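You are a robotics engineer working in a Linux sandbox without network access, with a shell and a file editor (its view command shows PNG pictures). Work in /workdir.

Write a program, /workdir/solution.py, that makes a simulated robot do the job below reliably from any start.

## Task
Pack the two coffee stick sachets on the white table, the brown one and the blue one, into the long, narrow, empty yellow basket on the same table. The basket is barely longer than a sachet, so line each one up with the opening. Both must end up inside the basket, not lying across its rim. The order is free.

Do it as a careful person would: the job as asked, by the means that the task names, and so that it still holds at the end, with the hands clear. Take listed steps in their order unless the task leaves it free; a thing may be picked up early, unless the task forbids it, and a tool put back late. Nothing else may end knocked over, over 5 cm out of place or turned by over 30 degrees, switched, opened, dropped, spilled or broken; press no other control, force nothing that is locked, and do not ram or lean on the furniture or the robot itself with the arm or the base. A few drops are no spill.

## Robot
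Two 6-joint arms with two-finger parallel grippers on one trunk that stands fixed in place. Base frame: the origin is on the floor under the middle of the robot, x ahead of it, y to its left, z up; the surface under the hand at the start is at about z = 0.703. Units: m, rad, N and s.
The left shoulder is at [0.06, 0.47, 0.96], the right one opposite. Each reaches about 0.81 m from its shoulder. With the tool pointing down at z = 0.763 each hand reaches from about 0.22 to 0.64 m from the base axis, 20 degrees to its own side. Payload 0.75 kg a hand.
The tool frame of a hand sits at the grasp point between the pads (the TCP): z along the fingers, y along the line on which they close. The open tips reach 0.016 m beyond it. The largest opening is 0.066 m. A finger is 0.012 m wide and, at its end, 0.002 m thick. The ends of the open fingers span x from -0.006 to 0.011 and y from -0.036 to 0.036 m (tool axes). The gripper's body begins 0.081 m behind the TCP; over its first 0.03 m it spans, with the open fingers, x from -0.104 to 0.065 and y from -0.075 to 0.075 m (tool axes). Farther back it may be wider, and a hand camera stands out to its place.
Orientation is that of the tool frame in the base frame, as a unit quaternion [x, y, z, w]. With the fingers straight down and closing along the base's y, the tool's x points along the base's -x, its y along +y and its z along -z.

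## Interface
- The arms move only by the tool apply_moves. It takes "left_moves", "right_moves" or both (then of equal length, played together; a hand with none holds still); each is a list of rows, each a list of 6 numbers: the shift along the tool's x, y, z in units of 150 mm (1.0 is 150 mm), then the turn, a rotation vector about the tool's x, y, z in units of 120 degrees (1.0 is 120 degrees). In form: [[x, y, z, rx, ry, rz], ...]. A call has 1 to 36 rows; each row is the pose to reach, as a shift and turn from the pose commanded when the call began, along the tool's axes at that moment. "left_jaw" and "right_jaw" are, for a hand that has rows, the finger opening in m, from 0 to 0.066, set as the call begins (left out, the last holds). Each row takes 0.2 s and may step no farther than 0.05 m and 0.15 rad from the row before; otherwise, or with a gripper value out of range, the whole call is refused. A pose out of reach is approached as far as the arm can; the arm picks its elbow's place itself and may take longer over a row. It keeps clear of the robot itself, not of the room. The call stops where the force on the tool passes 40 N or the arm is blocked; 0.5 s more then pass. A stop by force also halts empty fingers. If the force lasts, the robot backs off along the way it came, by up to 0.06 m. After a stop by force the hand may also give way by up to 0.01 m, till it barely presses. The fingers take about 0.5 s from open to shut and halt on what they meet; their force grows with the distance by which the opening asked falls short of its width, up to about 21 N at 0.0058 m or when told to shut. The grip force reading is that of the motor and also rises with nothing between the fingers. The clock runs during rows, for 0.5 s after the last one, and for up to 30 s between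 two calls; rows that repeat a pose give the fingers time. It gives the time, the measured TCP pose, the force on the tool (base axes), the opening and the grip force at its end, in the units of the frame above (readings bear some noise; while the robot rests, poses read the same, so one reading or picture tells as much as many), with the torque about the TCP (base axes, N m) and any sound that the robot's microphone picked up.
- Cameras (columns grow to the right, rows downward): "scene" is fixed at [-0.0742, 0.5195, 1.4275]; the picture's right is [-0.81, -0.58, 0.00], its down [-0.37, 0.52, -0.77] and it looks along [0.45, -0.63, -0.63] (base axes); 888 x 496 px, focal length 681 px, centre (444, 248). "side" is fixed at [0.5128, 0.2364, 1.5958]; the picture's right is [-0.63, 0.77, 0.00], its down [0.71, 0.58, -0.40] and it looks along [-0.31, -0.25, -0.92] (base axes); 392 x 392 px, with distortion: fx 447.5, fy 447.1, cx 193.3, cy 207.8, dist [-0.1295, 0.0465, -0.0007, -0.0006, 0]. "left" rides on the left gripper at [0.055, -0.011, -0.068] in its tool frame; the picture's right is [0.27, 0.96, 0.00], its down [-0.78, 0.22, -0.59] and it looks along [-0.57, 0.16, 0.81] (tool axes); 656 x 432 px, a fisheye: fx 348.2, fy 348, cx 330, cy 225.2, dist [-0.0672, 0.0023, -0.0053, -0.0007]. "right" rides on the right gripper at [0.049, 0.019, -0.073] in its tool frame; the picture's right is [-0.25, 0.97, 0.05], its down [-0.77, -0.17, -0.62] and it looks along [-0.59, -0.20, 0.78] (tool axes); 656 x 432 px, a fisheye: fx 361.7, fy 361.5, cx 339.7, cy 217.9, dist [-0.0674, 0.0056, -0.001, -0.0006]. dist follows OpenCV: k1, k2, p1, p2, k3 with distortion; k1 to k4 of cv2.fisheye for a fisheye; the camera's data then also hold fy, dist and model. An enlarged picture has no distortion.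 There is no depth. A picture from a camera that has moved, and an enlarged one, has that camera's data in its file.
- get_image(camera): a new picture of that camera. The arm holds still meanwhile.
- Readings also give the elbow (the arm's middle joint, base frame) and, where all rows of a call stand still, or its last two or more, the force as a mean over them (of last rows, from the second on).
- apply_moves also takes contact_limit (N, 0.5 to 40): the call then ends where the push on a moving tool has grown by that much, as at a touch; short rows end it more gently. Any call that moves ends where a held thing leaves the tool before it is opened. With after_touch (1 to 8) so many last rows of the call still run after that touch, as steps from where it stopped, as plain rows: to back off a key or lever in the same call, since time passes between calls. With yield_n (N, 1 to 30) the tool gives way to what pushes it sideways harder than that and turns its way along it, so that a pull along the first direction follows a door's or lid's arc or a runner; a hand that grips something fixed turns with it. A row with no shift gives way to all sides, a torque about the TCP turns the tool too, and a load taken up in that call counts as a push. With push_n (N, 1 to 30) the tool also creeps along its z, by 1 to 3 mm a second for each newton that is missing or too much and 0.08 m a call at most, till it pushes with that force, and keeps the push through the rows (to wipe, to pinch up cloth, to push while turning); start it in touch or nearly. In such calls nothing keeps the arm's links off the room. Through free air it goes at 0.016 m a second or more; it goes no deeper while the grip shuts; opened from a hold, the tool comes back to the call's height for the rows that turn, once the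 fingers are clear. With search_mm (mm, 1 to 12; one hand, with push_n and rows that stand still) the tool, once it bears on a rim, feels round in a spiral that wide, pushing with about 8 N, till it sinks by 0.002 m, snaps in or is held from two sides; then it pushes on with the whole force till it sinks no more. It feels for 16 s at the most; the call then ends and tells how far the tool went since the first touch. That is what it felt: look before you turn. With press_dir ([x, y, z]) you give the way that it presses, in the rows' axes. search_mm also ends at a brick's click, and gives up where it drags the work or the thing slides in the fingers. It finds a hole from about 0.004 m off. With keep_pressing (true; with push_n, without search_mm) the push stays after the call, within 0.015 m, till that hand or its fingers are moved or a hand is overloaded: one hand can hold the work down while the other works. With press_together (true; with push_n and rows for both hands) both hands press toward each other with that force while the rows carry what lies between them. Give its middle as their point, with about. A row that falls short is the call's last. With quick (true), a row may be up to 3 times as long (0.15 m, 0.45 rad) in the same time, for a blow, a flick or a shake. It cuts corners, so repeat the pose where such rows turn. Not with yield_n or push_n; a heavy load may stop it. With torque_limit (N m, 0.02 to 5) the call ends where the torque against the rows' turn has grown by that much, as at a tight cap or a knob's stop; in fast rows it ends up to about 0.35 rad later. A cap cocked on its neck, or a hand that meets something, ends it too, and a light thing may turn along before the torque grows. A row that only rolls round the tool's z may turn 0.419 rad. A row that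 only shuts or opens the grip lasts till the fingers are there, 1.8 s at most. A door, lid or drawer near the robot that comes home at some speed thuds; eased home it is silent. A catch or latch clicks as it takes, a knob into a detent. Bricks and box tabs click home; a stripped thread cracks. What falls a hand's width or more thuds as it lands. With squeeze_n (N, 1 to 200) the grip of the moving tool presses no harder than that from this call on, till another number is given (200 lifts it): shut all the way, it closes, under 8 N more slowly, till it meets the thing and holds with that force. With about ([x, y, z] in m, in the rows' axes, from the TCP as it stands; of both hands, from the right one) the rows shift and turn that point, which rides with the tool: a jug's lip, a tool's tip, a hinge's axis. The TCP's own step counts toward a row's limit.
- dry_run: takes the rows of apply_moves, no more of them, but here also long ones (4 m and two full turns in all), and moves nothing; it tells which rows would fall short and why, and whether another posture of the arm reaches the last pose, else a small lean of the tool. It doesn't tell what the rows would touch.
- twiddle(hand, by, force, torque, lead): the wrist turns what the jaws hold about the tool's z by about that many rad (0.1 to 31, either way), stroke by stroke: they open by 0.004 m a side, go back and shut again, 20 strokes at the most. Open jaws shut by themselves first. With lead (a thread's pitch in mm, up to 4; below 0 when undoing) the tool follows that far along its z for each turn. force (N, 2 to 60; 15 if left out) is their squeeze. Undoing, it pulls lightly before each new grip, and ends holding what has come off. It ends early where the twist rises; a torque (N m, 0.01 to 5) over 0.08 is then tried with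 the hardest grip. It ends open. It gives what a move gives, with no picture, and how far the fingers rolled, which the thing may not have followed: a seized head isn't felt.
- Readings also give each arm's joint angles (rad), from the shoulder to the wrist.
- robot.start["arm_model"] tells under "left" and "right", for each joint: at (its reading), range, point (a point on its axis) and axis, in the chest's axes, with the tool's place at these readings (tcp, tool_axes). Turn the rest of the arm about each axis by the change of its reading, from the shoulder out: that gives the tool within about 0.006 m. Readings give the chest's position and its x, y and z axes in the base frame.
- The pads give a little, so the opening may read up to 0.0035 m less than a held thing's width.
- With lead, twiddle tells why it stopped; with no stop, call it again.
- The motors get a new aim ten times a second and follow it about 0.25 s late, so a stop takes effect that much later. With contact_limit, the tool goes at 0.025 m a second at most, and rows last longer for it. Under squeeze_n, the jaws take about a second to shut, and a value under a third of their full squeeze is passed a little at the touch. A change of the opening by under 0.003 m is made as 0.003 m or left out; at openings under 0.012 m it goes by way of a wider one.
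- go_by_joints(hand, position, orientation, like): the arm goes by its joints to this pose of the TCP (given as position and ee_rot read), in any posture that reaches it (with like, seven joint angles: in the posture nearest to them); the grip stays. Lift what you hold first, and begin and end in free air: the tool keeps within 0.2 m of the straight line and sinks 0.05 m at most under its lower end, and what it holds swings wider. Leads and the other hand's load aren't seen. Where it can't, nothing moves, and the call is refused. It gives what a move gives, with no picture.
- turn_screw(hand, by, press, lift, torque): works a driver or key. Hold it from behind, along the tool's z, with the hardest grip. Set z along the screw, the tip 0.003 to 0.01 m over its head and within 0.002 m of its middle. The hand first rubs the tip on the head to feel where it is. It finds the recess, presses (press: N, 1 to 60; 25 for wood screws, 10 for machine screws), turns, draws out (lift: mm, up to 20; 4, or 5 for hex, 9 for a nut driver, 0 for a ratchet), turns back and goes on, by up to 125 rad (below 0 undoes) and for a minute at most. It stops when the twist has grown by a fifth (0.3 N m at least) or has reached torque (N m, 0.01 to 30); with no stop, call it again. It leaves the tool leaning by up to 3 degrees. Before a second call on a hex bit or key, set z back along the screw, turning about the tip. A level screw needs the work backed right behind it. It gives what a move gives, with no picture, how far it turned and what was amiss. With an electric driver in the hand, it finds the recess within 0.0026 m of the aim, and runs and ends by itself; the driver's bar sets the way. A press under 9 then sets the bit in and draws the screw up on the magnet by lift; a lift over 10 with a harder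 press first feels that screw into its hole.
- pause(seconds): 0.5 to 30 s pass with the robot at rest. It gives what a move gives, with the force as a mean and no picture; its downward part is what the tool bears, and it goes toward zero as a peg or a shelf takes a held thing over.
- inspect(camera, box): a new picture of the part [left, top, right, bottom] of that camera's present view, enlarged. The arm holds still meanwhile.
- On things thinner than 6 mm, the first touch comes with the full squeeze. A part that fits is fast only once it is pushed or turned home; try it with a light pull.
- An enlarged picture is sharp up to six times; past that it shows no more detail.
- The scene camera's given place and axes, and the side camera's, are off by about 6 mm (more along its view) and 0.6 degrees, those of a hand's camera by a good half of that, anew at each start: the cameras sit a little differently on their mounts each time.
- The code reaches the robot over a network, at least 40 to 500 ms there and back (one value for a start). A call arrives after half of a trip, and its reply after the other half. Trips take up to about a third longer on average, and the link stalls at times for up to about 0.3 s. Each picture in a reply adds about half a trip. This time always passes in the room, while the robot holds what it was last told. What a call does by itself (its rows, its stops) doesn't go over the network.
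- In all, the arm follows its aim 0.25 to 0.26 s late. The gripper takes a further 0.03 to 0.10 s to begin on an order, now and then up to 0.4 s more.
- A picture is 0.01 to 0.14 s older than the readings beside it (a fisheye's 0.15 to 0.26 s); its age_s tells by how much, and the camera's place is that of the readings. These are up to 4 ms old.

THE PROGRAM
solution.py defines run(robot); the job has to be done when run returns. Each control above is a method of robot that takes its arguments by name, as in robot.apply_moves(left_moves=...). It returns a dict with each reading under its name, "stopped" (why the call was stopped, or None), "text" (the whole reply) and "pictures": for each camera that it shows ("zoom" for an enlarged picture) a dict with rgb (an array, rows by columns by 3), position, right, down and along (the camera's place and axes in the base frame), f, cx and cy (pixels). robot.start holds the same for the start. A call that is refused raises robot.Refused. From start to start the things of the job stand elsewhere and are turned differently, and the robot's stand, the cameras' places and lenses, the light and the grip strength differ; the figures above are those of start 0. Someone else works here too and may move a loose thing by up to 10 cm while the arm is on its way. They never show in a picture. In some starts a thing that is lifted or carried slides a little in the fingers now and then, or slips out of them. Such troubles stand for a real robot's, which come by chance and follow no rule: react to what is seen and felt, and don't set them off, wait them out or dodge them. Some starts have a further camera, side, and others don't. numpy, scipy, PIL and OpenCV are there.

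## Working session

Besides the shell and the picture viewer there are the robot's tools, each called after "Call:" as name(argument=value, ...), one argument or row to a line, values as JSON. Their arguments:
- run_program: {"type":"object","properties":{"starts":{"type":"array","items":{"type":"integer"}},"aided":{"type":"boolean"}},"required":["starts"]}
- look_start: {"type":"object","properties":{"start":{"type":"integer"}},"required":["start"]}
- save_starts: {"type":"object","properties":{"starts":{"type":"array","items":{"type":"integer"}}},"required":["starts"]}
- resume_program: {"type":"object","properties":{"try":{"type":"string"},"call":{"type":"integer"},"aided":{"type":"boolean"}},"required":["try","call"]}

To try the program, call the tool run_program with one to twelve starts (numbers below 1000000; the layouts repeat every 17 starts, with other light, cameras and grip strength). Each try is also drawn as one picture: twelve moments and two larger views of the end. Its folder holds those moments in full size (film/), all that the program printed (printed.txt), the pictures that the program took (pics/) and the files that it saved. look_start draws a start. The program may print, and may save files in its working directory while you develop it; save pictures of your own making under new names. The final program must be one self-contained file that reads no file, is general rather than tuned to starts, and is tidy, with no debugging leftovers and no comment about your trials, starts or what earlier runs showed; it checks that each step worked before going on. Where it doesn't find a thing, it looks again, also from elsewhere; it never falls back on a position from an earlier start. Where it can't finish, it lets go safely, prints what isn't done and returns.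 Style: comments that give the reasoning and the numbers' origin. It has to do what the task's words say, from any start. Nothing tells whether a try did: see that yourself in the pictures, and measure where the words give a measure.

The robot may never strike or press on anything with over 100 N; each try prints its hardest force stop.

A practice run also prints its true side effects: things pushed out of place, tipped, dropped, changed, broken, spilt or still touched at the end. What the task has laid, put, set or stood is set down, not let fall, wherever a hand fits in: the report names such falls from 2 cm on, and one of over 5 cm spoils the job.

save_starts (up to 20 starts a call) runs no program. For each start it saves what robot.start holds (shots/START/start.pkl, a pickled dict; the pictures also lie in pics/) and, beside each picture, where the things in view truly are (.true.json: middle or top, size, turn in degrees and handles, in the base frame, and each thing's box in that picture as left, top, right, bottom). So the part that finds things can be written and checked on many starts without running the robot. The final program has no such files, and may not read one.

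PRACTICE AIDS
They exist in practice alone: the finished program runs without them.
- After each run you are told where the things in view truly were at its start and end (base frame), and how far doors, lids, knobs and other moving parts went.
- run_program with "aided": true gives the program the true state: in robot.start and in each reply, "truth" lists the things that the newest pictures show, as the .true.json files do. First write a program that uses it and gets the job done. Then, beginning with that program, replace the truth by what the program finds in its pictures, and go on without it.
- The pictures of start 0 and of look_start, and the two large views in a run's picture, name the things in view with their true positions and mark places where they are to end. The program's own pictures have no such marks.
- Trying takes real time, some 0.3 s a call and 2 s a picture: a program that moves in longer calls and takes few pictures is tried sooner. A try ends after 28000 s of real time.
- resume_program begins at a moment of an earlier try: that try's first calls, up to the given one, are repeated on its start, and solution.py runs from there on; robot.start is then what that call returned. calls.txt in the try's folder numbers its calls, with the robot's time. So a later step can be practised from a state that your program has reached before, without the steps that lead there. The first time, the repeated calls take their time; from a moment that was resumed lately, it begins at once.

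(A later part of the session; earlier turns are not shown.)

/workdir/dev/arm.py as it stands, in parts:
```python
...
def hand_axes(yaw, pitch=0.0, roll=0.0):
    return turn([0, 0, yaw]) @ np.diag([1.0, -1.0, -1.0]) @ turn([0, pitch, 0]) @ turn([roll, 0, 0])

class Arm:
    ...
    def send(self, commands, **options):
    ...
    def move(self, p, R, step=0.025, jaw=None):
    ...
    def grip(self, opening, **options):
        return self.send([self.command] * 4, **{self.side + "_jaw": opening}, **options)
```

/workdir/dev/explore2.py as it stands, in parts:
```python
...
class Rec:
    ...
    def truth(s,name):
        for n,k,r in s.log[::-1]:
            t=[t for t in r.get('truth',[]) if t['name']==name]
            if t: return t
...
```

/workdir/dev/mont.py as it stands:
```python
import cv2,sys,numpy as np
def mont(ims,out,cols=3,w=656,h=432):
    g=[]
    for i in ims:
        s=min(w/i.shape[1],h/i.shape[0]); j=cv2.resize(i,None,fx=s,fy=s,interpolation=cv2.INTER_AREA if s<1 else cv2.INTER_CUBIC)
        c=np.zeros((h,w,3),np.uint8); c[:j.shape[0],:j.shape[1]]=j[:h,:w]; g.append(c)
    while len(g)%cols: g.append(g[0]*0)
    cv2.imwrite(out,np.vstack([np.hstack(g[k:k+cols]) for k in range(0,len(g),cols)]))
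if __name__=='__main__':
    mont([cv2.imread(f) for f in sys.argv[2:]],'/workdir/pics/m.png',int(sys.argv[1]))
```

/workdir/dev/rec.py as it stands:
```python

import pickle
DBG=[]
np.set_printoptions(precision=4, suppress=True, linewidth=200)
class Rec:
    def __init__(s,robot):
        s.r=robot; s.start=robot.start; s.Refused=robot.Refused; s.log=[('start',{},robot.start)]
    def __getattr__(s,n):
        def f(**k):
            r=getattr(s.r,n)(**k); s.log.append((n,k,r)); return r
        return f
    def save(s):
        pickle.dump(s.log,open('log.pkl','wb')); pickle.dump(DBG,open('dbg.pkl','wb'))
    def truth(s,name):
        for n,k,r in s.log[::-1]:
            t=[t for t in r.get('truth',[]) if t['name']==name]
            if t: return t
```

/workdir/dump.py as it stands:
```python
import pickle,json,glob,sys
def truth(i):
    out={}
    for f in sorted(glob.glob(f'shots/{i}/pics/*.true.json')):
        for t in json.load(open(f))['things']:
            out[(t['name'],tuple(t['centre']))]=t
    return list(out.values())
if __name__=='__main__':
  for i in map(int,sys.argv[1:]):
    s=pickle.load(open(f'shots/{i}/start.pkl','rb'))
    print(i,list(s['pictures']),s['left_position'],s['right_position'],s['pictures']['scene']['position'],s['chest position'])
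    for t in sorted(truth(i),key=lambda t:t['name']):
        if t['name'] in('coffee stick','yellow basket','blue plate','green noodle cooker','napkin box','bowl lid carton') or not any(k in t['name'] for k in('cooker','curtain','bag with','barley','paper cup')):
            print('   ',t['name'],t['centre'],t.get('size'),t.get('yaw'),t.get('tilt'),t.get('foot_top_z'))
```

Call:
run_program(
  starts=[0,11,6],
  aided=true,
)

```text
start 0: the program ran to its end; ended at 66 s after 51 calls; force stops 0; side effects: none; picture: runs/003_start0/film.png
truly, at the start (base frame, m): coffee stick middle [0.383, 0.123, 0.721], turned -80.0 degrees; yellow basket middle [0.366, -0.005, 0.731], turned -25.0 degrees; coffee stick middle [0.386, 0.151, 0.717], turned 148.0 degrees; green noodle cooker cook key middle [0.406, -0.132, 0.963], slid to -0.0 (shut 0.0, open 0.003); green noodle cooker water key middle [0.407, -0.187, 0.963], slid to -0.0 (shut 0.0, open 0.003); green noodle cooker stop key middle [0.408, -0.242, 0.963], slid to -0.0 (shut 0.0, open 0.003); green noodle cooker middle [0.427, -0.187, 0.831], turned -89.0 degrees; blue plate middle [0.388, 0.141, 0.712], turned -161.0 degrees; green noodle cooker tank middle [0.573, -0.184, 0.85], turned -89.0 degrees; bowl lid carton middle [0.654, 0.13, 1.075], turned -179.0 degrees; napkin box middle [0.664, 0.13, 0.843], turned -179.0 degrees; blackout curtain middle [0.364, 0.663, 1.229], its own corners [[0.804, 0.669, 0.052], [-0.042, 0.656, 0.047], [-0.08, 0.655, 2.413], [0.767, 0.671, 2.419]], 1% lying open; paper cup carton middle [0.721, -0.189, 0.944], turned -89.0 degrees; bulk barley tea box middle [0.38, 0.408, 0.562], turned -81.0 degrees; bag with spare napkins middle [0.615, 0.123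, 1.273]; green noodle cooker cord middle [0.707, -0.055, 0.716]
truly, at the end (base frame, m): coffee stick middle [0.383, 0.123, 0.721], turned -80.0 degrees; yellow basket middle [0.366, -0.005, 0.731], turned -25.0 degrees; coffee stick middle [0.386, 0.151, 0.717], turned 148.0 degrees; blue plate middle [0.388, 0.141, 0.712], turned -161.0 degrees; green noodle cooker middle [0.427, -0.187, 0.831], turned -89.0 degrees; green noodle cooker cook key middle [0.406, -0.132, 0.963], slid to -0.0 (shut 0.0, open 0.003); green noodle cooker stop key middle [0.408, -0.242, 0.963], slid to -0.0 (shut 0.0, open 0.003); green noodle cooker water key middle [0.407, -0.187, 0.963], slid to -0.0 (shut 0.0, open 0.003); green noodle cooker tank middle [0.573, -0.184, 0.85], turned -89.0 degrees; napkin box middle [0.664, 0.13, 0.843], turned -179.0 degrees; kettle switch middle [0.439, -0.471, 0.977], turned to 0.0 degrees (shut 0.0, open 14.0); electric kettle middle [0.515, -0.449, 1.03], turned -164.0 degrees; kettle lid middle [0.536, -0.444, 1.108], turned to -0.0 degrees (shut 0.0, open 82.0); black tea box middle [0.406, -0.555, 0.953], turned -179.0 degrees; bowl lid carton middle [0.654, 0.13, 1.075], turned -179.0 degrees; kettle base middle [0.539, -0.442, 0.95], turned -164.0 degrees
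truly, parts that move: green noodle cooker cook key slides from 0 (shut) to 3 (open) mm: -0 at the start, -0 to -0 on the way, -0 at the end; green noodle cooker water key slides from 0 (shut) to 3 (open) mm: -0 at the start, -0 to -0 on the way, -0 at the end; green noodle cooker stop key slides from 0 (shut) to 3 (open) mm: -0 at the start, -0 to -0 on the way, -0 at the end; kettle switch turns from 0 (shut) to 14 (open) degrees: 0 at the start, 0 to 0 on the way, 0 at the end; kettle lid turns from 0 (shut) to 82 (open) degrees: -0 at the start, -0 to -0 on the way, -0 at the end

start 11: the program ran to its end; ended at 53 s after 41 calls; force stops 0; side effects: none; picture: runs/003_start11/film.png
truly, at the start (base frame, m): coffee stick middle [0.41, 0.177, 0.717], turned 100.0 degrees; yellow basket middle [0.388, -0.008, 0.723], turned 160.0 degrees; coffee stick middle [0.41, 0.178, 0.71], turned -83.0 degrees; green noodle cooker cook key middle [0.405, -0.133, 0.954], slid to -0.0 (shut 0.0, open 0.003); green noodle cooker water key middle [0.4, -0.188, 0.954], slid to -0.0 (shut 0.0, open 0.003); green noodle cooker stop key middle [0.395, -0.243, 0.954], slid to -0.0 (shut 0.0, open 0.003); green noodle cooker middle [0.42, -0.19, 0.822], turned -95.0 degrees; blue plate middle [0.411, 0.17, 0.704], turned -173.0 degrees; green noodle cooker tank middle [0.566, -0.203, 0.842], turned -95.0 degrees; bowl lid carton middle [0.679, 0.101, 1.088], turned 175.0 degrees; napkin box middle [0.689, 0.1, 0.84], turned 175.0 degrees; bag with spare napkins middle [0.639, 0.098, 1.294]; paper cup carton middle [0.712, -0.223, 0.944], turned -95.0 degrees; kettle switch middle [0.402, -0.474, 0.968], turned to 0.0 degrees (shut 0.0, open 14.0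); electric kettle middle [0.479, -0.46, 1.021], turned -170.0 degrees; kettle base middle [0.504, -0.456, 0.942], turned -170.0 degrees
truly, at the end (base frame, m): coffee stick middle [0.41, 0.177, 0.717], turned 100.0 degrees; yellow basket middle [0.388, -0.008, 0.723], turned 160.0 degrees; coffee stick middle [0.41, 0.178, 0.71], turned -83.0 degrees; blue plate middle [0.411, 0.17, 0.704], turned -173.0 degrees; green noodle cooker middle [0.42, -0.19, 0.822], turned -95.0 degrees; green noodle cooker cook key middle [0.405, -0.133, 0.954], slid to -0.0 (shut 0.0, open 0.003); green noodle cooker stop key middle [0.395, -0.243, 0.954], slid to -0.0 (shut 0.0, open 0.003); green noodle cooker water key middle [0.4, -0.188, 0.954], slid to -0.0 (shut 0.0, open 0.003); green noodle cooker tank middle [0.566, -0.203, 0.842], turned -95.0 degrees; napkin box middle [0.689, 0.1, 0.84], turned 175.0 degrees; kettle switch middle [0.402, -0.474, 0.968], turned to 0.0 degrees (shut 0.0, open 14.0); kettle lid middle [0.501, -0.457, 1.1], turned to -0.0 degrees (shut 0.0, open 82.0); electric kettle middle [0.479, -0.46, 1.021], turned -170.0 degrees; black tea box middle [0.382, -0.568, 0.944], turned 158.0 degrees; kettle base middle [0.504, -0.456, 0.942], turned -170.0 degrees; bowl lid carton middle [0.679, 0.101, 1.088], turned 175.0 degrees
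truly, parts that move: green noodle cooker cook key slides from 0 (shut) to 3 (open) mm: -0 at the start, -0 to -0 on the way, -0 at the end; green noodle cooker water key slides from 0 (shut) to 3 (open) mm: -0 at the start, -0 to -0 on the way, -0 at the end; green noodle cooker stop key slides from 0 (shut) to 3 (open) mm: -0 at the start, -0 to -0 on the way, -0 at the end; kettle switch turns from 0 (shut) to 14 (open) degrees: 0 at the start, 0 to 0 on the way, 0 at the end; kettle lid turns from 0 (shut) to 82 (open) degrees: -0 at the start, -0 to -0 on the way, -0 at the end

start 6: the program ran to its end; ended at 72 s after 49 calls; force stops 0; side effects: none; picture: runs/003_start6/film.png
truly, at the start (base frame, m): coffee stick middle [0.472, 0.144, 0.705], turned -87.0 degrees; yellow basket middle [0.441, -0.005, 0.721], turned -2.0 degrees; coffee stick middle [0.471, 0.165, 0.702], turned -88.0 degrees; green noodle cooker cook key middle [0.509, -0.117, 0.953], slid to -0.0 (shut 0.0, open 0.003); green noodle cooker water key middle [0.512, -0.172, 0.953], slid to -0.0 (shut 0.0, open 0.003); blue plate middle [0.471, 0.157, 0.704], turned -177.0 degrees; green noodle cooker stop key middle [0.515, -0.227, 0.953], slid to -0.0 (shut 0.0, open 0.003); bowl lid carton middle [0.747, 0.154, 1.067], turned -177.0 degrees; napkin box middle [0.756, 0.154, 0.83], turned -177.0 degrees; green noodle cooker middle [0.532, -0.171, 0.822], turned -87.0 degrees; bulk barley tea box middle [0.461, 0.422, 0.553], turned -90.0 degrees
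truly, at the end (base frame, m): coffee stick middle [0.472, 0.144, 0.705], turned -87.0 degrees; yellow basket middle [0.376, 0.016, 0.721], turned -2.0 degrees; coffee stick middle [0.471, 0.165, 0.702], turned -88.0 degrees; blue plate middle [0.471, 0.157, 0.704], turned -177.0 degrees; green noodle cooker middle [0.532, -0.171, 0.822], turned -87.0 degrees; green noodle cooker cook key middle [0.509, -0.117, 0.953], slid to -0.0 (shut 0.0, open 0.003); green noodle cooker water key middle [0.512, -0.172, 0.953], slid to -0.0 (shut 0.0, open 0.003); green noodle cooker tank middle [0.677, -0.163, 0.841], turned -87.0 degrees; green noodle cooker stop key middle [0.515, -0.227, 0.953], slid to -0.0 (shut 0.0, open 0.003); napkin box middle [0.756, 0.154, 0.83], turned -177.0 degrees; green noodle cooker cord middle [0.807, -0.029, 0.706]; kettle switch middle [0.554, -0.455, 0.967], turned to 0.0 degrees (shut 0.0, open 14.0); bowl lid carton middle [0.747, 0.154, 1.067], turned -177.0 degrees; paper cup carton middle [0.825, -0.162, 0.928], turned -87.0 degrees
truly, parts that move: green noodle cooker cook key slides from 0 (shut) to 3 (open) mm: -0 at the start, -0 to -0 on the way, -0 at the end; green noodle cooker water key slides from 0 (shut) to 3 (open) mm: -0 at the start, -0 to -0 on the way, -0 at the end; green noodle cooker stop key slides from 0 (shut) to 3 (open) mm: -0 at the start, -0 to -0 on the way, -0 at the end; kettle switch turns from 0 (shut) to 14 (open) degrees: 0 at the start, 0 to 0 on the way, 0 at the end
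```

```bash
cd /workdir && cat > dev/showdbg.py <<'E'
import pickle,sys,numpy as np
f=lambda a,s:' '.join(s%x for x in a)
D=[d for d in pickle.load(open(sys.argv[1]+'/dbg.pkl','rb')) if d.get('side')=='left']
a,b=map(int,sys.argv[2:4])
for d in D[a:b]:
    print('err',f(d['err']*1e3,'%4.1f'),'|want',f(d['want']*1e3,'%3.0f'),'|miss',f((d['dq']-d['want'])*1e3,'%2.0f'),'|lead',f(d['lead']*1e3,'%3.0f'),'|w',f(d['lag'][:,1]*1e3,'%2.0f'))
E
python3 dev/showdbg.py runs/003_start0 0 45; python3 dev/mont.py 4 $(ls runs/003_start11/pics/0[0-9][0-9]_left.png) $(ls runs/003_start6/pics/0[0-9][0-9]_left.png | tail -7)
```

```text
err -0.5  2.7 -3.4 |want 502  75 -134   2  45 190 |miss  4  6  4 -15  7 14 |lead  -1  10 -11   6  -2  -8 |w  3 16  7  9  5  6
err -0.2 -2.1 -0.9 |want  -3  -6  -3  14  -9 -2841 |miss -0  1  1  8 -9 -0 |lead  -5   9 -12  10   6 -15 |w  2 15  8  6  4  4
err  1.9  2.5 -1.1 |want 101 269 -211 -272 -223 195 |miss -8  1  0  7  1 -15 |lead   8   8 -12  -1  -6   7 |w  2 15  8  2  5  4
err  2.3 -1.8  1.6 |want   8  -1  -0  -7  -1  15 |miss  1  7 -15 -7  6 -0 |lead   5 -29   3   6 -12   6 |w  3 15  8  3  5  5
err  0.8 -2.3  1.1 |want  -1  -7  15   7  -6   0 |miss  0  1 -5  3 -6  6 |lead  -1 -32   8   7  -5   1 |w  3 19  8  3  6  5
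err  0.2 -0.2  0.3 |want  -0  -1   5  -3   6  -6 |miss  1  1 -3 -2  2 -3 |lead  -2 -33  11   6   1  -1 |w  3 19 10  2  5  5
err -0.1 -1.1  2.8 |want -311 -73 492 472 -504 -571 |miss  8 -7  1 -24 -2 29 |lead -10  12   9  33  -5 -31 |w  3 20 10  1  5  4
err  0.7 -0.1  1.3 |want  -8   7  -1  24   2 -29 |miss -5 -2  1 16 -1 -16 |lead  -4  14 -12  16   4 -14 |w  4 20 10  3  4  6
err -0.6  1.7 -4.0 |want 277 325 -602 -450 566 559 |miss -4  4  6  7 -5 -6 |lead   6  10 -19   7   9  -1 |w  4 20 11  2  5  6
err  0.7 -0.9 -0.1 |want   4  -4  -6  -7   5   6 |miss -1  8 -14  4 12 -3 |lead   6 -38  -4   3  -3   3 |w  5 20 11  3  5  7
err  0.9 -1.2  3.8 |want -79 -133 364  23 -397 -46 |miss  2 -4 -7 -4 10 -1 |lead  -6 -36  20  16 -18 -11 |w  5 25 11  4  5  7
err -1.1  2.3 -5.0 |want  -2   4   7   4 -10   1 |miss -3  5 11  1 -13  7 |lead  -3   7   9  15  -4  -5 |w  5 24 12  5  7  7
err  1.2 -1.7  2.9 |want   3  -5 -11  -1  13  -7 |miss  2 -5 -1 -7 -4  1 |lead   3 -33  -9  13   6 -13 |w  5 22 11  5  5  4
err -2.4  2.9 -1.8 |want  -2   5   1   7   4  -1 |miss -1 -2 10  2  1 -2 |lead  -3  11   2  14   4 -11 |w  4 21 11  2  7  4
err  0.9 -1.9 -1.1 |want   1   2 -10  -2  -1   2 |miss  1  7 -8  1  0  4 |lead   3   5  -4  11  -9  -8 |w  4 22  8  1  7  4
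err  2.4 -1.4  3.2 |want  -1  -7   8  -1  -0  -4 |miss -2 -5 -3 -1 -4 -3 |lead  -2 -32  11  12  -5 -10 |w  4 21  7  1  7  3
err -0.6  2.1 -0.3 |want   2   5   3   1   4   3 |miss -2  1 -1  2 11 -3 |lead   6   7  11  12  -7  -4 |w  3 20  7  1  7  2
err  0.5  0.2 -0.9 |want  22  56 -85 199 148  65 |miss  2 -0  4 -8 -9 -0 |lead   3   7  -9  20   5  -4 |w  4 20  8  1  5  3
err  0.4  0.1 -1.1 |want  -2   0  -5   8   9   0 |miss -1  3 -2  2 -0 -3 |lead  -2   4  -6  18   4  -1 |w  4 20  8  1  6  3
err -1.5  1.1 -1.1 |want   1  -3   2  -2   0   3 |miss -1  3 -1  5  9 -0 |lead   5 -36  10  11  -5  -4 |w  3 20  8  1  6  3
err  0.0 -0.9  1.9 |want   1  -3   1  -5  -9   0 |miss -0 -4  1  5 -1 -1 |lead   5 -34   9   6  -6  -3 |w  4 21  8  3  6  3
err -0.2  0.0  0.0 |want   0   4  -1  -5   1   1 |miss  2  1 -1 -5  3  1 |lead   3   7  -6  12   2  -5 |w  4 21  8  4  5  3
err -0.8  0.6 -0.7 |want  -2  49   6   5 -58  -1 |miss  1  1  2 -3  1  1 |lead  -4   7   8  20  -8 -11 |w  4 21  8  3  5  3
err  1.1 -0.4 -0.3 |want  -1  -1  -2   3  -1  -1 |miss -4  2 -3  9 -1 -10 |lead   1   5  -4  11  -6  -2 |w  4 21  8  4  5  3
err -0.6 -0.5 -0.1 |want   4  -2   3  -9   1  10 |miss  0 -0  1  4 -1 -0 |lead   5 -35   9   3   4  -1 |w  4 21  7  3  5  2
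err -0.7 -1.0  1.8 |want  -0   0  -1  -4   1   0 |miss  5 -4  1 -8  1  7 |lead   0 -31  -6  11   3  -9 |w  3 21  7  4  5  2
err  0.4 -2.1 -1.1 |want  -5   4  -1   8  -1  -7 |miss  1  5 -5  5 -5  4 |lead  -2   2  -2  12  -2  -9 |w  3 21  7  4  5  2
err -0.1 -0.3  1.9 |want  -1  -5   5  -5   5  -4 |miss  1 -4 -1  0  4 -2 |lead  -2 -34  12   7   0  -7 |w  4 20  7  3  4  3
err  0.5  0.7  1.5 |want  -1   4   1  -0  -4   2 |miss -1 -3  0 -4  3 -1 |lead  -2   7  11  11  -8  -1 |w  4 19  7  3  4  3
err -1.2  0.4 -2.4 |want -34 -165  12   4 152 -208 |miss  1  4  2  0 -0  3 |lead  -3 -36  -5  13   2 -10 |w  4 20  7  3  4  3
err -1.8  2.2 -1.2 |want 231  47 -93 -217 -200 -85 |miss  0 -3  9  2  1 -5 |lead   4   9 -14   6  -8  -5 |w  4 21  7  3  4  3
err -0.5 -0.3 -0.4 |want  -0   3  -9  -2  -1   5 |miss  2 -1  4 -5 -5 -0 |lead   2  10 -17  11  -3   0 |w  4 21  8  3  4  3
err  0.8 -0.5 -0.6 |want  -2   1  -4   5   5   0 |miss -1  3 -4 -0 -0  8 |lead  -2   7 -12  15   3  -8 |w  4 21  8  3  4  3
err -0.9 -0.2  0.8 |want   1  -3   4   0   0  -8 |miss  1 -0 -3  3  7  5 |lead   3 -35   5  12  -4 -11 |w  4 21  8  3  4  3
err  0.8 -0.1  1.4 |want  -1   0   3  -3  -7  -5 |miss -1 -1 -4  1  5 -5 |lead  -2 -34  10   9  -9  -5 |w  3 21  9  3  4  4
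err -0.1 -1.0  1.0 |want   1   1   4  -1  -5   5 |miss  2 -2  0 -2 -4  5 |lead   2 -32   9  11  -4  -5 |w  3 21 10  3  5  3
err -0.7  0.0 -1.8 |want  -2   2  -0   2   4  -5 |miss  2  4 -1 -3  2  4 |lead  -5   3  10  19   1 -12 |w  3 21 10  3  4  2
err  0.6 -0.3  1.4 |want -53 255 -335 220 316 -177 |miss -2 -3  1  5 -2 -7 |lead  -2   6 -12  15   3  -3 |w  3 20 10  4  4  3
err  1.0  0.0  0.9 |want   2   3  -1  -5   2   7 |miss -1 -1 -0 -3 -1 -1 |lead   5   8 -12  11   4   1 |w  3 20 10  3  4  2
err -0.2 -0.3 -0.2 |want   1   1   0   3   1   1 |miss  0  2 -3  1  3  5 |lead   5   5  -9  14   1  -3 |w  3 20 10  2  4  2
```

View /workdir/pics/m.png

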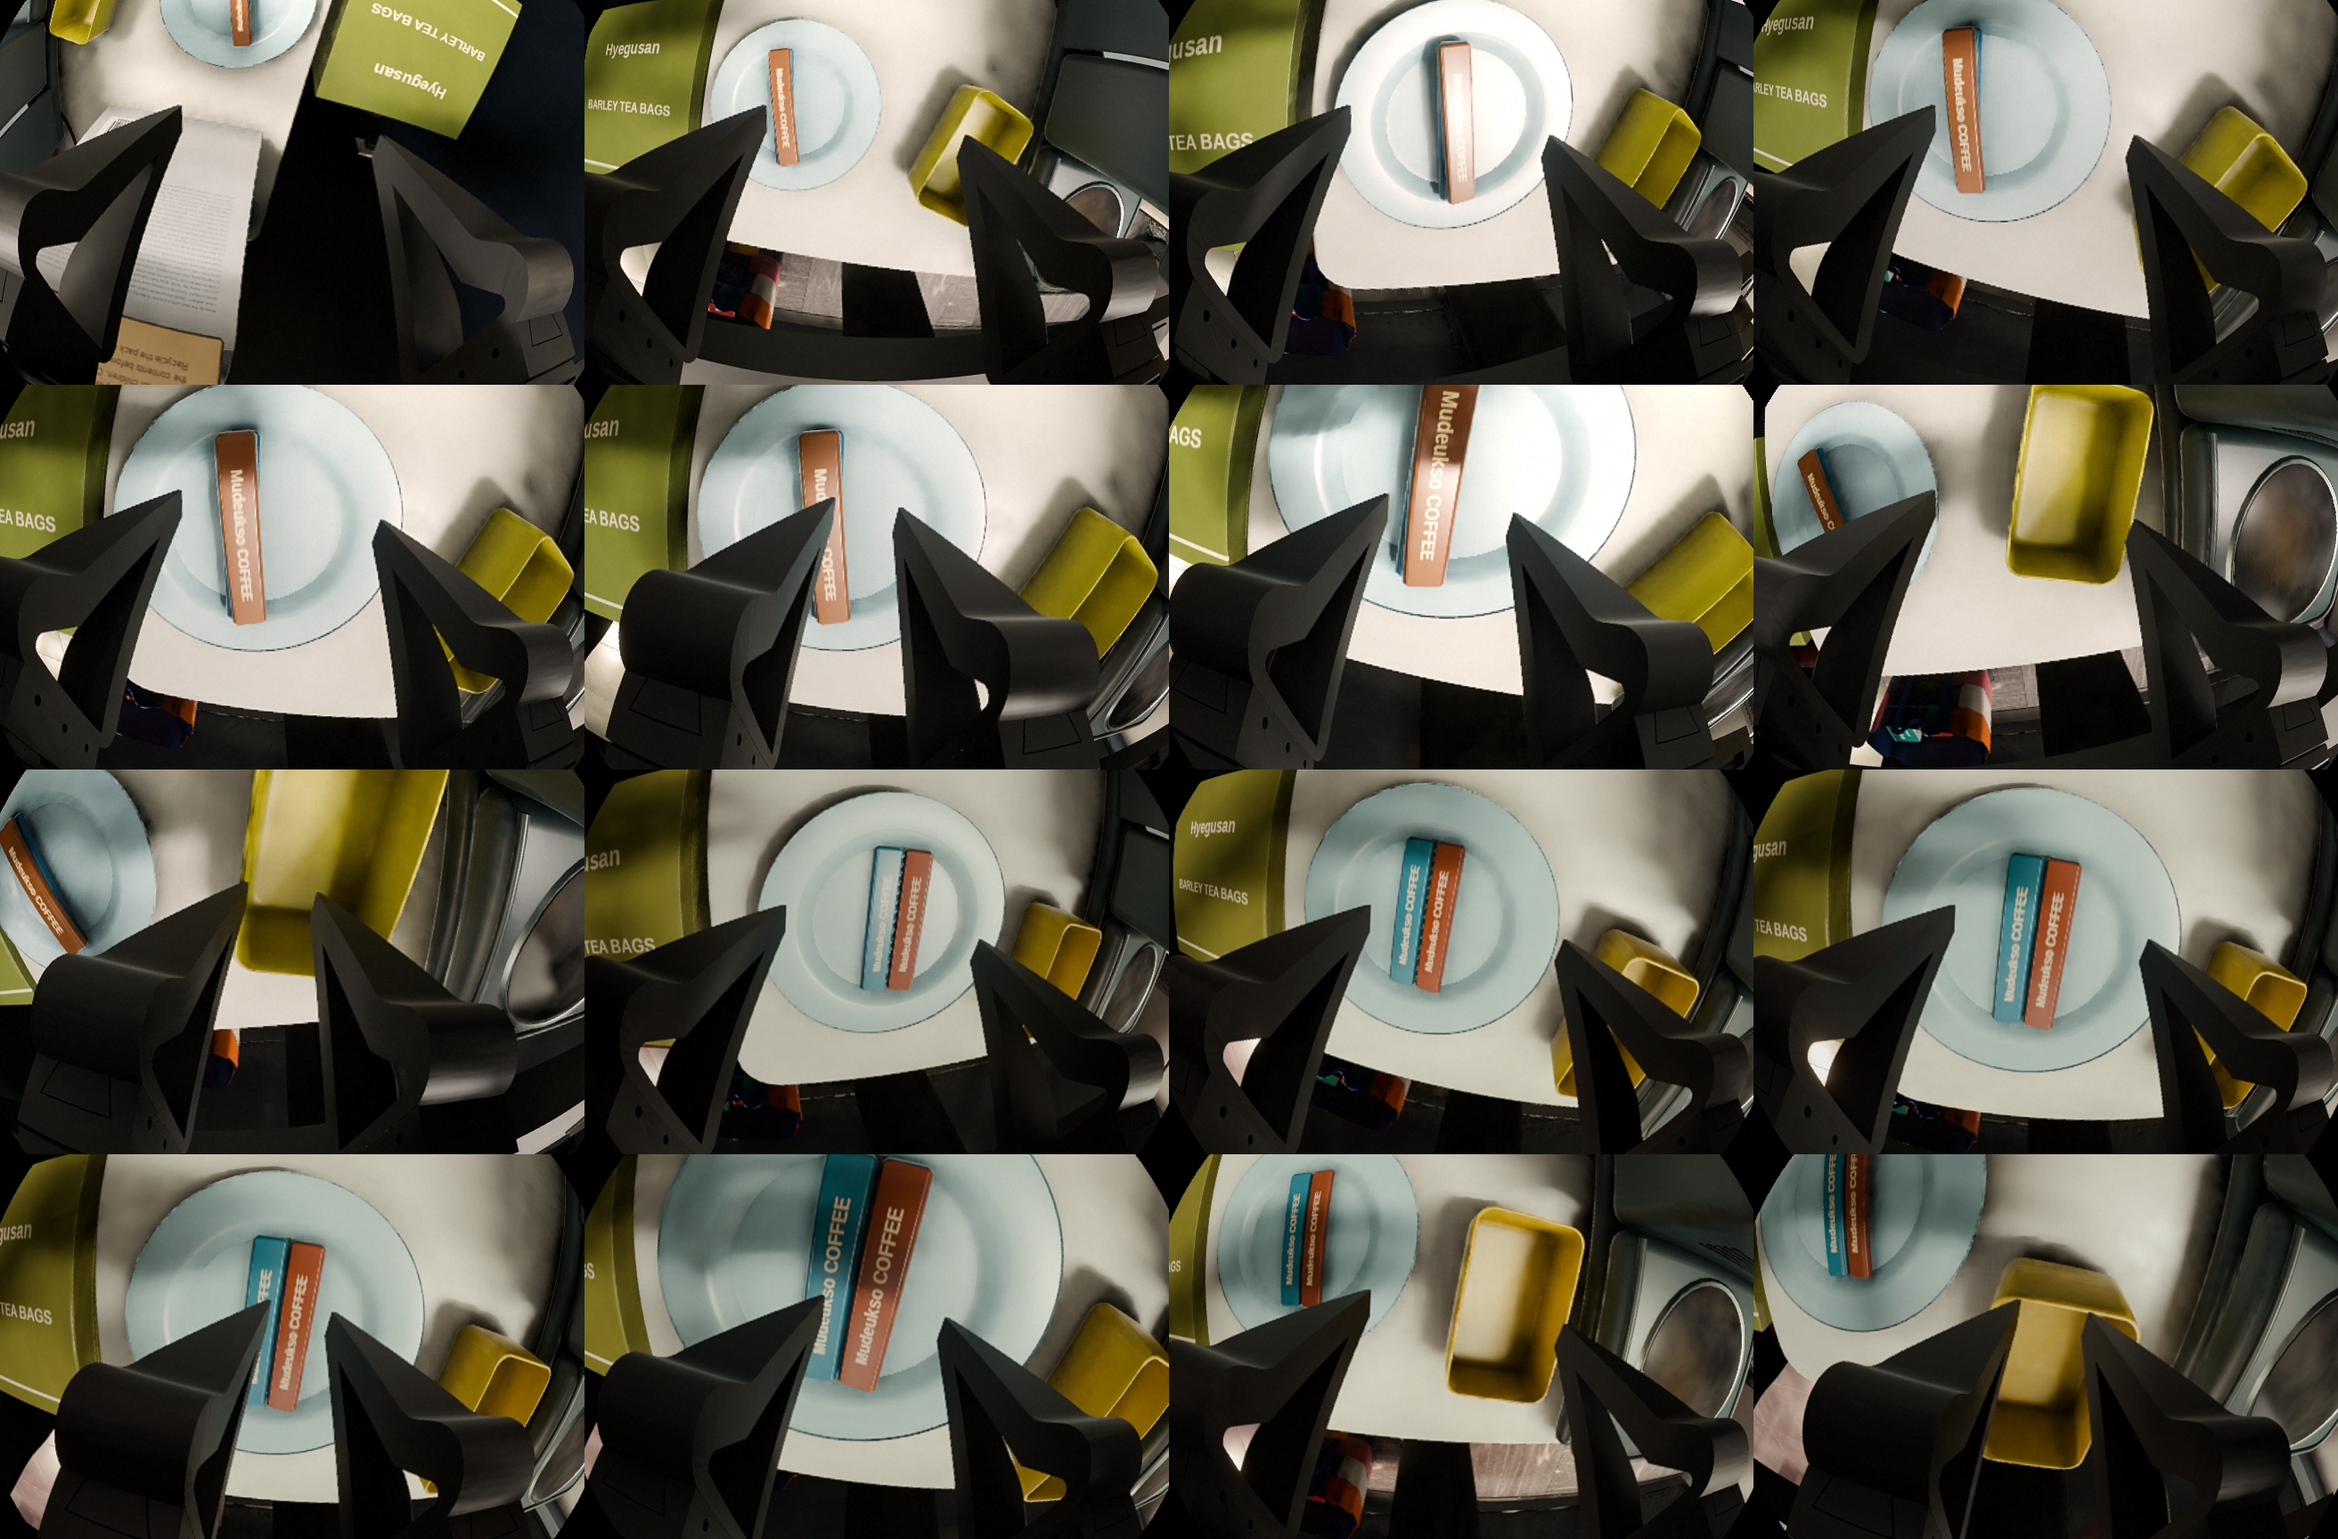

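```bash
cd /workdir && cat dev/arm.py dev/rec.py > solution.py; cat >> solution.py <<'E'
def run(robot):
    r=Rec(robot)
    try:
        A=np.array
        right=Arm(r,'right'); a=Arm(r,'left')
        right.move(A([0.25,right.p[1]-0.02,1.06]),right.R)
        right.move(A([0.2,-0.25,1.08]),right.R)
        a.move(A([0.34,0.2,0.98]),hand_axes(np.pi*0.9))
        a.move(A([0.34,0.2,0.98]),hand_axes(0))
        a.move(A([0.40,0.1,0.83]),hand_axes(0))
        for j in range(6):
            st=0.006 if j==1 else 0.003
            for d in [1]*10+[-1]*14+[1]*6:
                q=a.command.copy(); q[j]+=st*d
                a.send([q]); DBG.append(dict(j=j,cmd=q,q=a.q.copy()))
        c=r.start['pictures']['scene']
        def box(P,half):
            d=P-c['position']; z=d@c['along']; u=c['cx']+c['f']*(d@c['right'])/z; v=c['cy']+c['f']*(d@c['down'])/z; h=c['f']*half/z
            return [int(max(0,u-h)),int(max(0,v-h)),int(min(888,u+h)),int(min(496,v+h))]
        P=A([0.37,0.19,0.85]); d=P-c['position']; d/=np.linalg.norm(d)
        a.move(P,hand_axes(np.arctan2(d[1],d[0]),np.arcsin(d[2])),jaw=0.022)
        r.inspect(camera='scene',box=box(P+[0,0,0.04],0.1))
        r.get_image(camera='left')
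        for w in (0.066,0.055,0.044,0.033,0.022,0.011,0):
            a.grip(w); print(w,a.opening); r.get_image(camera='left')
    finally: r.save()
E
```

```text
(no output)
```

Call:
run_program(
  starts=[1],
  aided=true,
)

```text
start 1: the program ran to its end; ended at 174 s after 202 calls; force stops 0; side effects: none; picture: runs/004_start1/film.png
truly, at the start (base frame, m): coffee stick middle [0.42, 0.222, 0.721], turned 96.0 degrees; yellow basket middle [0.375, 0.01, 0.733], turned -171.0 degrees; coffee stick middle [0.427, 0.168, 0.721], turned 96.0 degrees; green noodle cooker cook key middle [0.476, -0.097, 0.961], slid to -0.0 (shut 0.0, open 0.003); green noodle cooker water key middle [0.482, -0.152, 0.961], slid to -0.0 (shut 0.0, open 0.003); green noodle cooker stop key middle [0.488, -0.207, 0.961], slid to -0.0 (shut 0.0, open 0.003); green noodle cooker middle [0.502, -0.15, 0.829], turned -84.0 degrees; blue plate middle [0.424, 0.195, 0.711], turned -174.0 degrees; green noodle cooker tank middle [0.647, -0.134, 0.849], turned -84.0 degrees; bowl lid carton middle [0.7, 0.186, 1.073], turned -174.0 degrees; bag with spare napkins middle [0.661, 0.175, 1.277]; napkin box middle [0.709, 0.187, 0.837], turned -174.0 degrees
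truly, at the end (base frame, m): coffee stick middle [0.42, 0.222, 0.721], turned 96.0 degrees; yellow basket middle [0.375, 0.01, 0.733], turned -171.0 degrees; coffee stick middle [0.427, 0.168, 0.721], turned 96.0 degrees; blue plate middle [0.424, 0.195, 0.711], turned -174.0 degrees; green noodle cooker stop key middle [0.488, -0.207, 0.961], slid to -0.0 (shut 0.0, open 0.003); green noodle cooker cook key middle [0.476, -0.097, 0.961], slid to -0.0 (shut 0.0, open 0.003); green noodle cooker water key middle [0.482, -0.152, 0.961], slid to -0.0 (shut 0.0, open 0.003); napkin box middle [0.709, 0.187, 0.837], turned -174.0 degrees; green noodle cooker middle [0.502, -0.15, 0.829], turned -84.0 degrees; bowl lid carton middle [0.7, 0.186, 1.073], turned -174.0 degrees; bulk barley tea box middle [0.428, 0.459, 0.561], turned -84.0 degrees; kettle switch middle [0.539, -0.432, 0.975], turned to 0.0 degrees (shut 0.0, open 14.0); green noodle cooker tank middle [0.647, -0.134, 0.849], turned -84.0 degrees; black tea box middle [0.52, -0.53, 0.95], turned -160.0 degrees
truly, parts that move: green noodle cooker cook key slides from 0 (shut) to 3 (open) mm: -0 at the start, -0 to -0 on the way, -0 at the end; green noodle cooker water key slides from 0 (shut) to 3 (open) mm: -0 at the start, -0 to -0 on the way, -0 at the end; green noodle cooker stop key slides from 0 (shut) to 3 (open) mm: -0 at the start, -0 to -0 on the way, -0 at the end; kettle switch turns from 0 (shut) to 14 (open) degrees: 0 at the start, 0 to 0 on the way, 0 at the end
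0.066 0.0659
0.055 0.055
0.044 0.0441
0.033 0.033
0.022 0.0221
0.011 0.0109
0 0.0
```

```bash
cd /workdir && python3 -c "
import pickle,numpy as np,cv2,glob
try:
    import matplotlib; print('mpl')
except Exception as e: print(e)
D=[d for d in pickle.load(open('runs/004_start1/dbg.pkl','rb')) if 'j' in d]
for j in range(6):
    E=[d for d in D if d['j']==j]
    c=np.array([d['cmd'] for d in E]);q=np.array([d['q'] for d in E])
    print(j,'cmd',' '.join('%3.0f'%x for x in 1e3*(c[:,j]-q[0,j])))
    print(j,'q  ',' '.join('%3.0f'%x for x in 1e3*(q[:,j]-q[0,j])),' others',(1e3*np.ptp(q,axis=0)).round())
im=cv2.imread(glob.glob('runs/004_start1/pics/*zoom.png')[0]); cv2.imwrite('pics/m.png',(255*(im/255.)**0.5).astype(np.uint8))
"; cat runs/004_start1/pics/*zoom.json
```

```text
No module named 'matplotlib'
0 cmd   6   9  12  15  18  21  24  27  30  33  30  27  24  21  18  15  12   9   6   3   0  -3  -6  -9  -6  -3   0   3   6   9
0 q     0   4   7  11  13  16  20  23  27  30  30  30  27  23  18  18  18  11   9   4   5   2  -4  -5  -5  -5  -5   2   4   7  others [36.  7. 15. 10.  7. 13.]
1 cmd   6  12  18  24  30  36  42  48  54  60  54  48  42  36  30  24  18  12   6   0  -6 -12 -18 -24 -18 -12  -6   0   6  12
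1 q     0   8   8  15  21  26  34  43  48  51  51  51  52  51  51  52  51  52  47  39  30  31  22  13  14  12  14  13  14  13  others [ 2. 52.  6.  6. 13. 10.]
2 cmd   9  12  15  18  21  24  27  30  33  36  33  30  27  24  21  18  15  12   9   6   3   0  -3  -6  -3   0   3   6   9  12
2 q     0   0   3   6  13  13  19  20  23  30  25  26  26  22  21  18  17   8   6   6   8   2   1  -3  -5  -4  -4  -5  -3  -0  others [ 3.  2. 35.  7. 13.  6.]
3 cmd   4   7  10  13  16  19  22  25  28  31  28  25  22  19  16  13  10   7   4   1  -2  -5  -8 -11  -8  -5  -2   1   4   7
3 q     0   3   5   5   8  14  14  21  21  24  24  24  22  21  21   6   6   5   5   5  -6  -9  -9  -9  -9  -9  -9  -3  -4  -1  others [ 2.  2.  8. 33.  6.  8.]
4 cmd  -1   2   5   8  11  14  17  20  23  26  23  20  17  14  11   8   5   2  -1  -4  -7 -10 -13 -16 -13 -10  -7  -4  -1   2
4 q     0   3   8   8  12  14  18  22  24  26  31  31  21  21  21  21  17  17  13  -2  -1  -0  -0  -9 -11  -8  -9  -1  -1  -1  others [ 2.  3. 12.  7. 42.  3.]
5 cmd   2   5   8  11  14  17  20  23  26  29  26  23  20  17  14  11   8   5   2  -1  -4  -7 -10 -13 -10  -7  -4  -1   2   5
5 q     0  10  10  10  10  15  22  22  22  30  30  30  21  21  20  20   8   8   8   8   7  -1  -5  -5  -5  -5  -4  -1  -1  -1  others [ 1.  2.  5.  8. 14. 36.]
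{"position": [-0.2124, 0.4136, 1.3158], "right": [-0.573, -0.8195, 0.0], "down": [-0.4259, 0.2978, -0.8544], "along": [0.7002, -0.4896, -0.5196], "f": 1836.7, "cx": 820.0, "cy": 126.7, "age_s": 0.028}
```

View /workdir/pics/m.png

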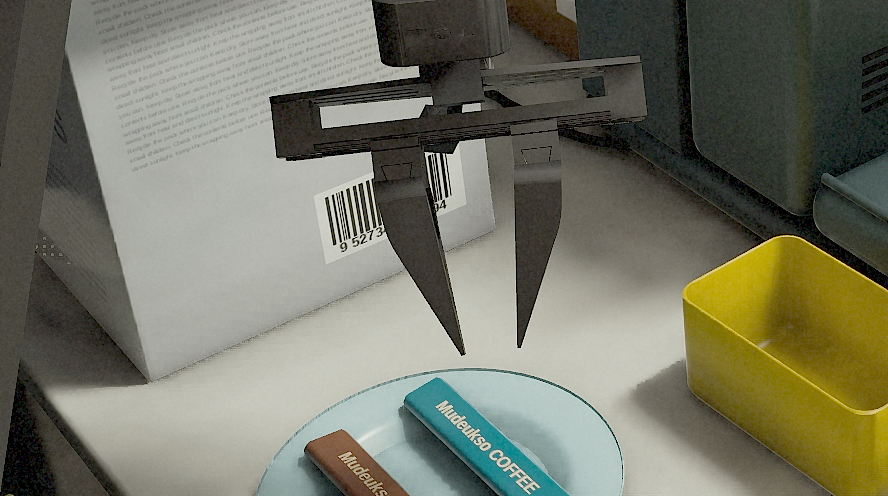

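Call:
save_starts(
  starts=[17,18,19,20,21,22,23,28,34,35,45,1000,1001,1002,1003,1004,50000,50001,50002,50003],
)

```text
shots/17: start.pkl, pics/000_scene.true.json, pics/000_right.true.json, pics/000_left.true.json, pics/000_side.true.json
shots/18: start.pkl, pics/000_scene.true.json, pics/000_right.true.json, pics/000_left.true.json, pics/000_side.true.json
shots/19: start.pkl, pics/000_scene.true.json, pics/000_right.true.json, pics/000_left.true.json, pics/000_side.true.json
shots/20: start.pkl, pics/000_scene.true.json, pics/000_right.true.json, pics/000_left.true.json, pics/000_side.true.json
shots/21: start.pkl, pics/000_scene.true.json, pics/000_right.true.json, pics/000_left.true.json, pics/000_side.true.json
shots/22: start.pkl, pics/000_scene.true.json, pics/000_right.true.json, pics/000_left.true.json, pics/000_side.true.json
shots/23: start.pkl, pics/000_scene.true.json, pics/000_right.true.json, pics/000_left.true.json, pics/000_side.true.json
shots/28: start.pkl, pics/000_scene.true.json, pics/000_right.true.json, pics/000_left.true.json, pics/000_side.true.json
shots/34: start.pkl, pics/000_scene.true.json, pics/000_right.true.json, pics/000_left.true.json, pics/000_side.true.json
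shots/35: start.pkl, pics/000_scene.true.json, pics/000_right.true.json, pics/000_left.true.json, pics/000_side.true.json
shots/45: start.pkl, pics/000_scene.true.json, pics/000_right.true.json, pics/000_left.true.json, pics/000_side.true.json
shots/1000: start.pkl, pics/000_scene.true.json, pics/000_right.true.json, pics/000_left.true.json, pics/000_side.true.json
shots/1001: start.pkl, pics/000_scene.true.json, pics/000_right.true.json, pics/000_left.true.json, pics/000_side.true.json
shots/1002: start.pkl, pics/000_scene.true.json, pics/000_right.true.json, pics/000_left.true.json, pics/000_side.true.json
shots/1003: start.pkl, pics/000_scene.true.json, pics/000_right.true.json, pics/000_left.true.json, pics/000_side.true.json
shots/1004: start.pkl, pics/000_scene.true.json, pics/000_right.true.json, pics/000_left.true.json, pics/000_side.true.json
shots/50000: start.pkl, pics/000_scene.true.json, pics/000_right.true.json, pics/000_left.true.json, pics/000_side.true.json
shots/50001: start.pkl, pics/000_scene.true.json, pics/000_right.true.json, pics/000_left.true.json, pics/000_side.true.json
shots/50002: start.pkl, pics/000_scene.true.json, pics/000_right.true.json, pics/000_left.true.json, pics/000_side.true.json
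shots/50003: start.pkl, pics/000_scene.true.json, pics/000_right.true.json, pics/000_left.true.json, pics/000_side.true.json
```

```bash
cd /workdir && cat > dev/layouts.py <<'E'
import sys,os,pickle,numpy as np
sys.path.insert(0,'.')
from dump import truth
for i in sorted(map(int,os.listdir('shots')),key=lambda i:(i%17,i)):
    T=truth(i); g=lambda n:[t for t in T if t['name']==n]
    s=pickle.load(open(f'shots/{i}/start.pkl','rb'))
    b=g('yellow basket')[0];c=g('green noodle cooker')[0];p=g('blue plate')[0];S=g('coffee stick')
    a=np.radians(c['yaw']+90);R=np.array([[np.cos(a),np.sin(a)],[-np.sin(a),np.cos(a)]])
    print(i%17,i,'S' if 'side' in s['pictures'] else '-','b',b['centre'][:2],(b['yaw']+90)%180-90,'rel',(R@(np.array(b['centre'][:2])-c['centre'][:2])).round(3),'p',p['centre'][:2],'L %.3f %.3f'%(S[0]['size'][1],b['size'][0]/S[0]['size'][1]),[(int(t['yaw']%180-90),t['tilt']) for t in S])
E
python3 dev/layouts.py; cp dev/explore2.py solution.py
```

```text
0 0 S b [0.366, -0.005] -25.0 rel [-0.058  0.183] p [0.388, 0.141] L 0.113 1.088 [(10, 10), (58, 5)]
0 17 S b [0.366, -0.005] -25.0 rel [-0.058  0.183] p [0.388, 0.141] L 0.113 1.088 [(10, 10), (58, 5)]
0 34 S b [0.366, -0.005] -25.0 rel [-0.058  0.182] p [0.388, 0.141] L 0.113 1.088 [(10, 10), (58, 5)]
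0 1003 S b [0.366, -0.005] -25.0 rel [-0.058  0.183] p [0.388, 0.141] L 0.113 1.088 [(10, 10), (58, 5)]
1 1 S b [0.375, 0.01] 9.0 rel [-0.11   0.172] p [0.424, 0.195] L 0.126 1.079 [(6, 6), (6, 6)]
1 18 S b [0.375, 0.01] 9.0 rel [-0.11   0.172] p [0.424, 0.195] L 0.126 1.079 [(6, 6), (6, 6)]
1 35 S b [0.375, 0.01] 9.0 rel [-0.11   0.172] p [0.424, 0.196] L 0.126 1.079 [(6, 6), (6, 6)]
1 1004 S b [0.375, 0.01] 9.0 rel [-0.11   0.172] p [0.424, 0.195] L 0.126 1.079 [(6, 6), (6, 6)]
2 2 S b [0.402, -0.048] 3.0 rel [-0.018  0.186] p [0.394, 0.1] L 0.127 1.087 [(3, 6), (3, 6)]
2 19 S b [0.402, -0.048] 3.0 rel [-0.018  0.186] p [0.394, 0.1] L 0.127 1.087 [(3, 6), (3, 6)]
3 3 S b [0.399, -0.049] -2.0 rel [-0.02   0.167] p [0.383, 0.105] L 0.129 1.085 [(-16, 6), (-11, 4)]
3 20 S b [0.399, -0.049] -2.0 rel [-0.02   0.167] p [0.383, 0.105] L 0.129 1.085 [(-16, 6), (-11, 4)]
3 50000 S b [0.399, -0.049] -2.0 rel [-0.02   0.167] p [0.383, 0.105] L 0.129 1.085 [(-16, 6), (-11, 4)]
4 4 S b [0.44, 0.058] 12.0 rel [0.025 0.205] p [0.346, 0.203] L 0.128 1.078 [(24, 5), (40, 5)]
4 21 S b [0.44, 0.058] 12.0 rel [0.025 0.205] p [0.346, 0.203] L 0.128 1.078 [(24, 5), (40, 5)]
4 50001 S b [0.44, 0.058] 12.0 rel [0.025 0.205] p [0.346, 0.203] L 0.128 1.078 [(24, 5), (40, 5)]
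5 5 S b [0.365, -0.003] -3.0 rel [-0.086  0.187] p [0.383, 0.183] L 0.112 1.089 [(-19, 20), (-23, 7)]
5 22 S b [0.365, -0.003] -3.0 rel [-0.086  0.187] p [0.383, 0.183] L 0.112 1.089 [(-19, 20), (-23, 7)]
5 50002 S b [0.365, -0.003] -3.0 rel [-0.086  0.187] p [0.383, 0.183] L 0.112 1.089 [(-19, 20), (-23, 7)]
6 6 S b [0.441, -0.005] -2.0 rel [-0.082  0.171] p [0.471, 0.157] L 0.112 1.080 [(3, 12), (2, 0)]
6 23 S b [0.441, -0.005] -2.0 rel [-0.082  0.171] p [0.471, 0.157] L 0.112 1.080 [(3, 12), (2, 0)]
6 50003 S b [0.441, -0.005] -2.0 rel [-0.082  0.171] p [0.471, 0.157] L 0.112 1.080 [(3, 12), (2, 0)]
7 7 S b [0.413, -0.016] -10.0 rel [-0.066  0.189] p [0.429, 0.122] L 0.117 1.085 [(9, 7), (9, 7)]
8 8 S b [0.435, -0.047] 5.0 rel [-0.041  0.175] p [0.442, 0.128] L 0.122 1.082 [(-6, 6), (-6, 6)]
9 9 S b [0.421, 0.071] 9.0 rel [-0.023  0.179] p [0.375, 0.253] L 0.119 1.084 [(-8, 6), (42, 3)]
10 10 S b [0.424, -0.044] -7.0 rel [0.011 0.199] p [0.386, 0.102] L 0.126 1.079 [(2, 6), (2, 6)]
11 11 S b [0.388, -0.008] -20.0 rel [-0.048  0.179] p [0.411, 0.17] L 0.116 1.086 [(10, 6), (7, 6)]
11 28 S b [0.388, -0.008] -20.0 rel [-0.048  0.179] p [0.411, 0.17] L 0.116 1.086 [(10, 6), (7, 6)]
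11 45 S b [0.388, -0.008] -20.0 rel [-0.048  0.179] p [0.411, 0.17] L 0.116 1.086 [(10, 6), (7, 6)]
12 12 S b [0.361, 0.029] 3.0 rel [-0.068  0.19 ] p [0.397, 0.175] L 0.113 1.080 [(-11, 24), (-11, 6)]
13 13 S b [0.405, 0.071] 1.0 rel [-0.032  0.201] p [0.361, 0.237] L 0.113 1.080 [(-20, 6), (-6, 6)]
14 14 S b [0.368, 0.028] 6.0 rel [-0.026  0.183] p [0.348, 0.207] L 0.116 1.086 [(-2, 5), (47, 5)]
14 1000 S b [0.368, 0.028] 6.0 rel [-0.025  0.183] p [0.348, 0.207] L 0.116 1.086 [(-2, 5), (47, 5)]
15 15 S b [0.505, -0.058] 14.0 rel [0.028 0.174] p [0.441, 0.115] L 0.112 1.080 [(-11, 13), (-11, 0)]
15 1001 S b [0.505, -0.058] 14.0 rel [0.028 0.174] p [0.441, 0.115] L 0.112 1.080 [(-11, 13), (-11, 0)]
16 16 S b [0.471, 0.022] 20.0 rel [0.035 0.174] p [0.366, 0.175] L 0.117 1.077 [(-3, 6), (72, 6)]
16 1002 S b [0.471, 0.022] 20.0 rel [0.035 0.174] p [0.366, 0.175] L 0.117 1.077 [(-3, 6), (72, 6)]
```

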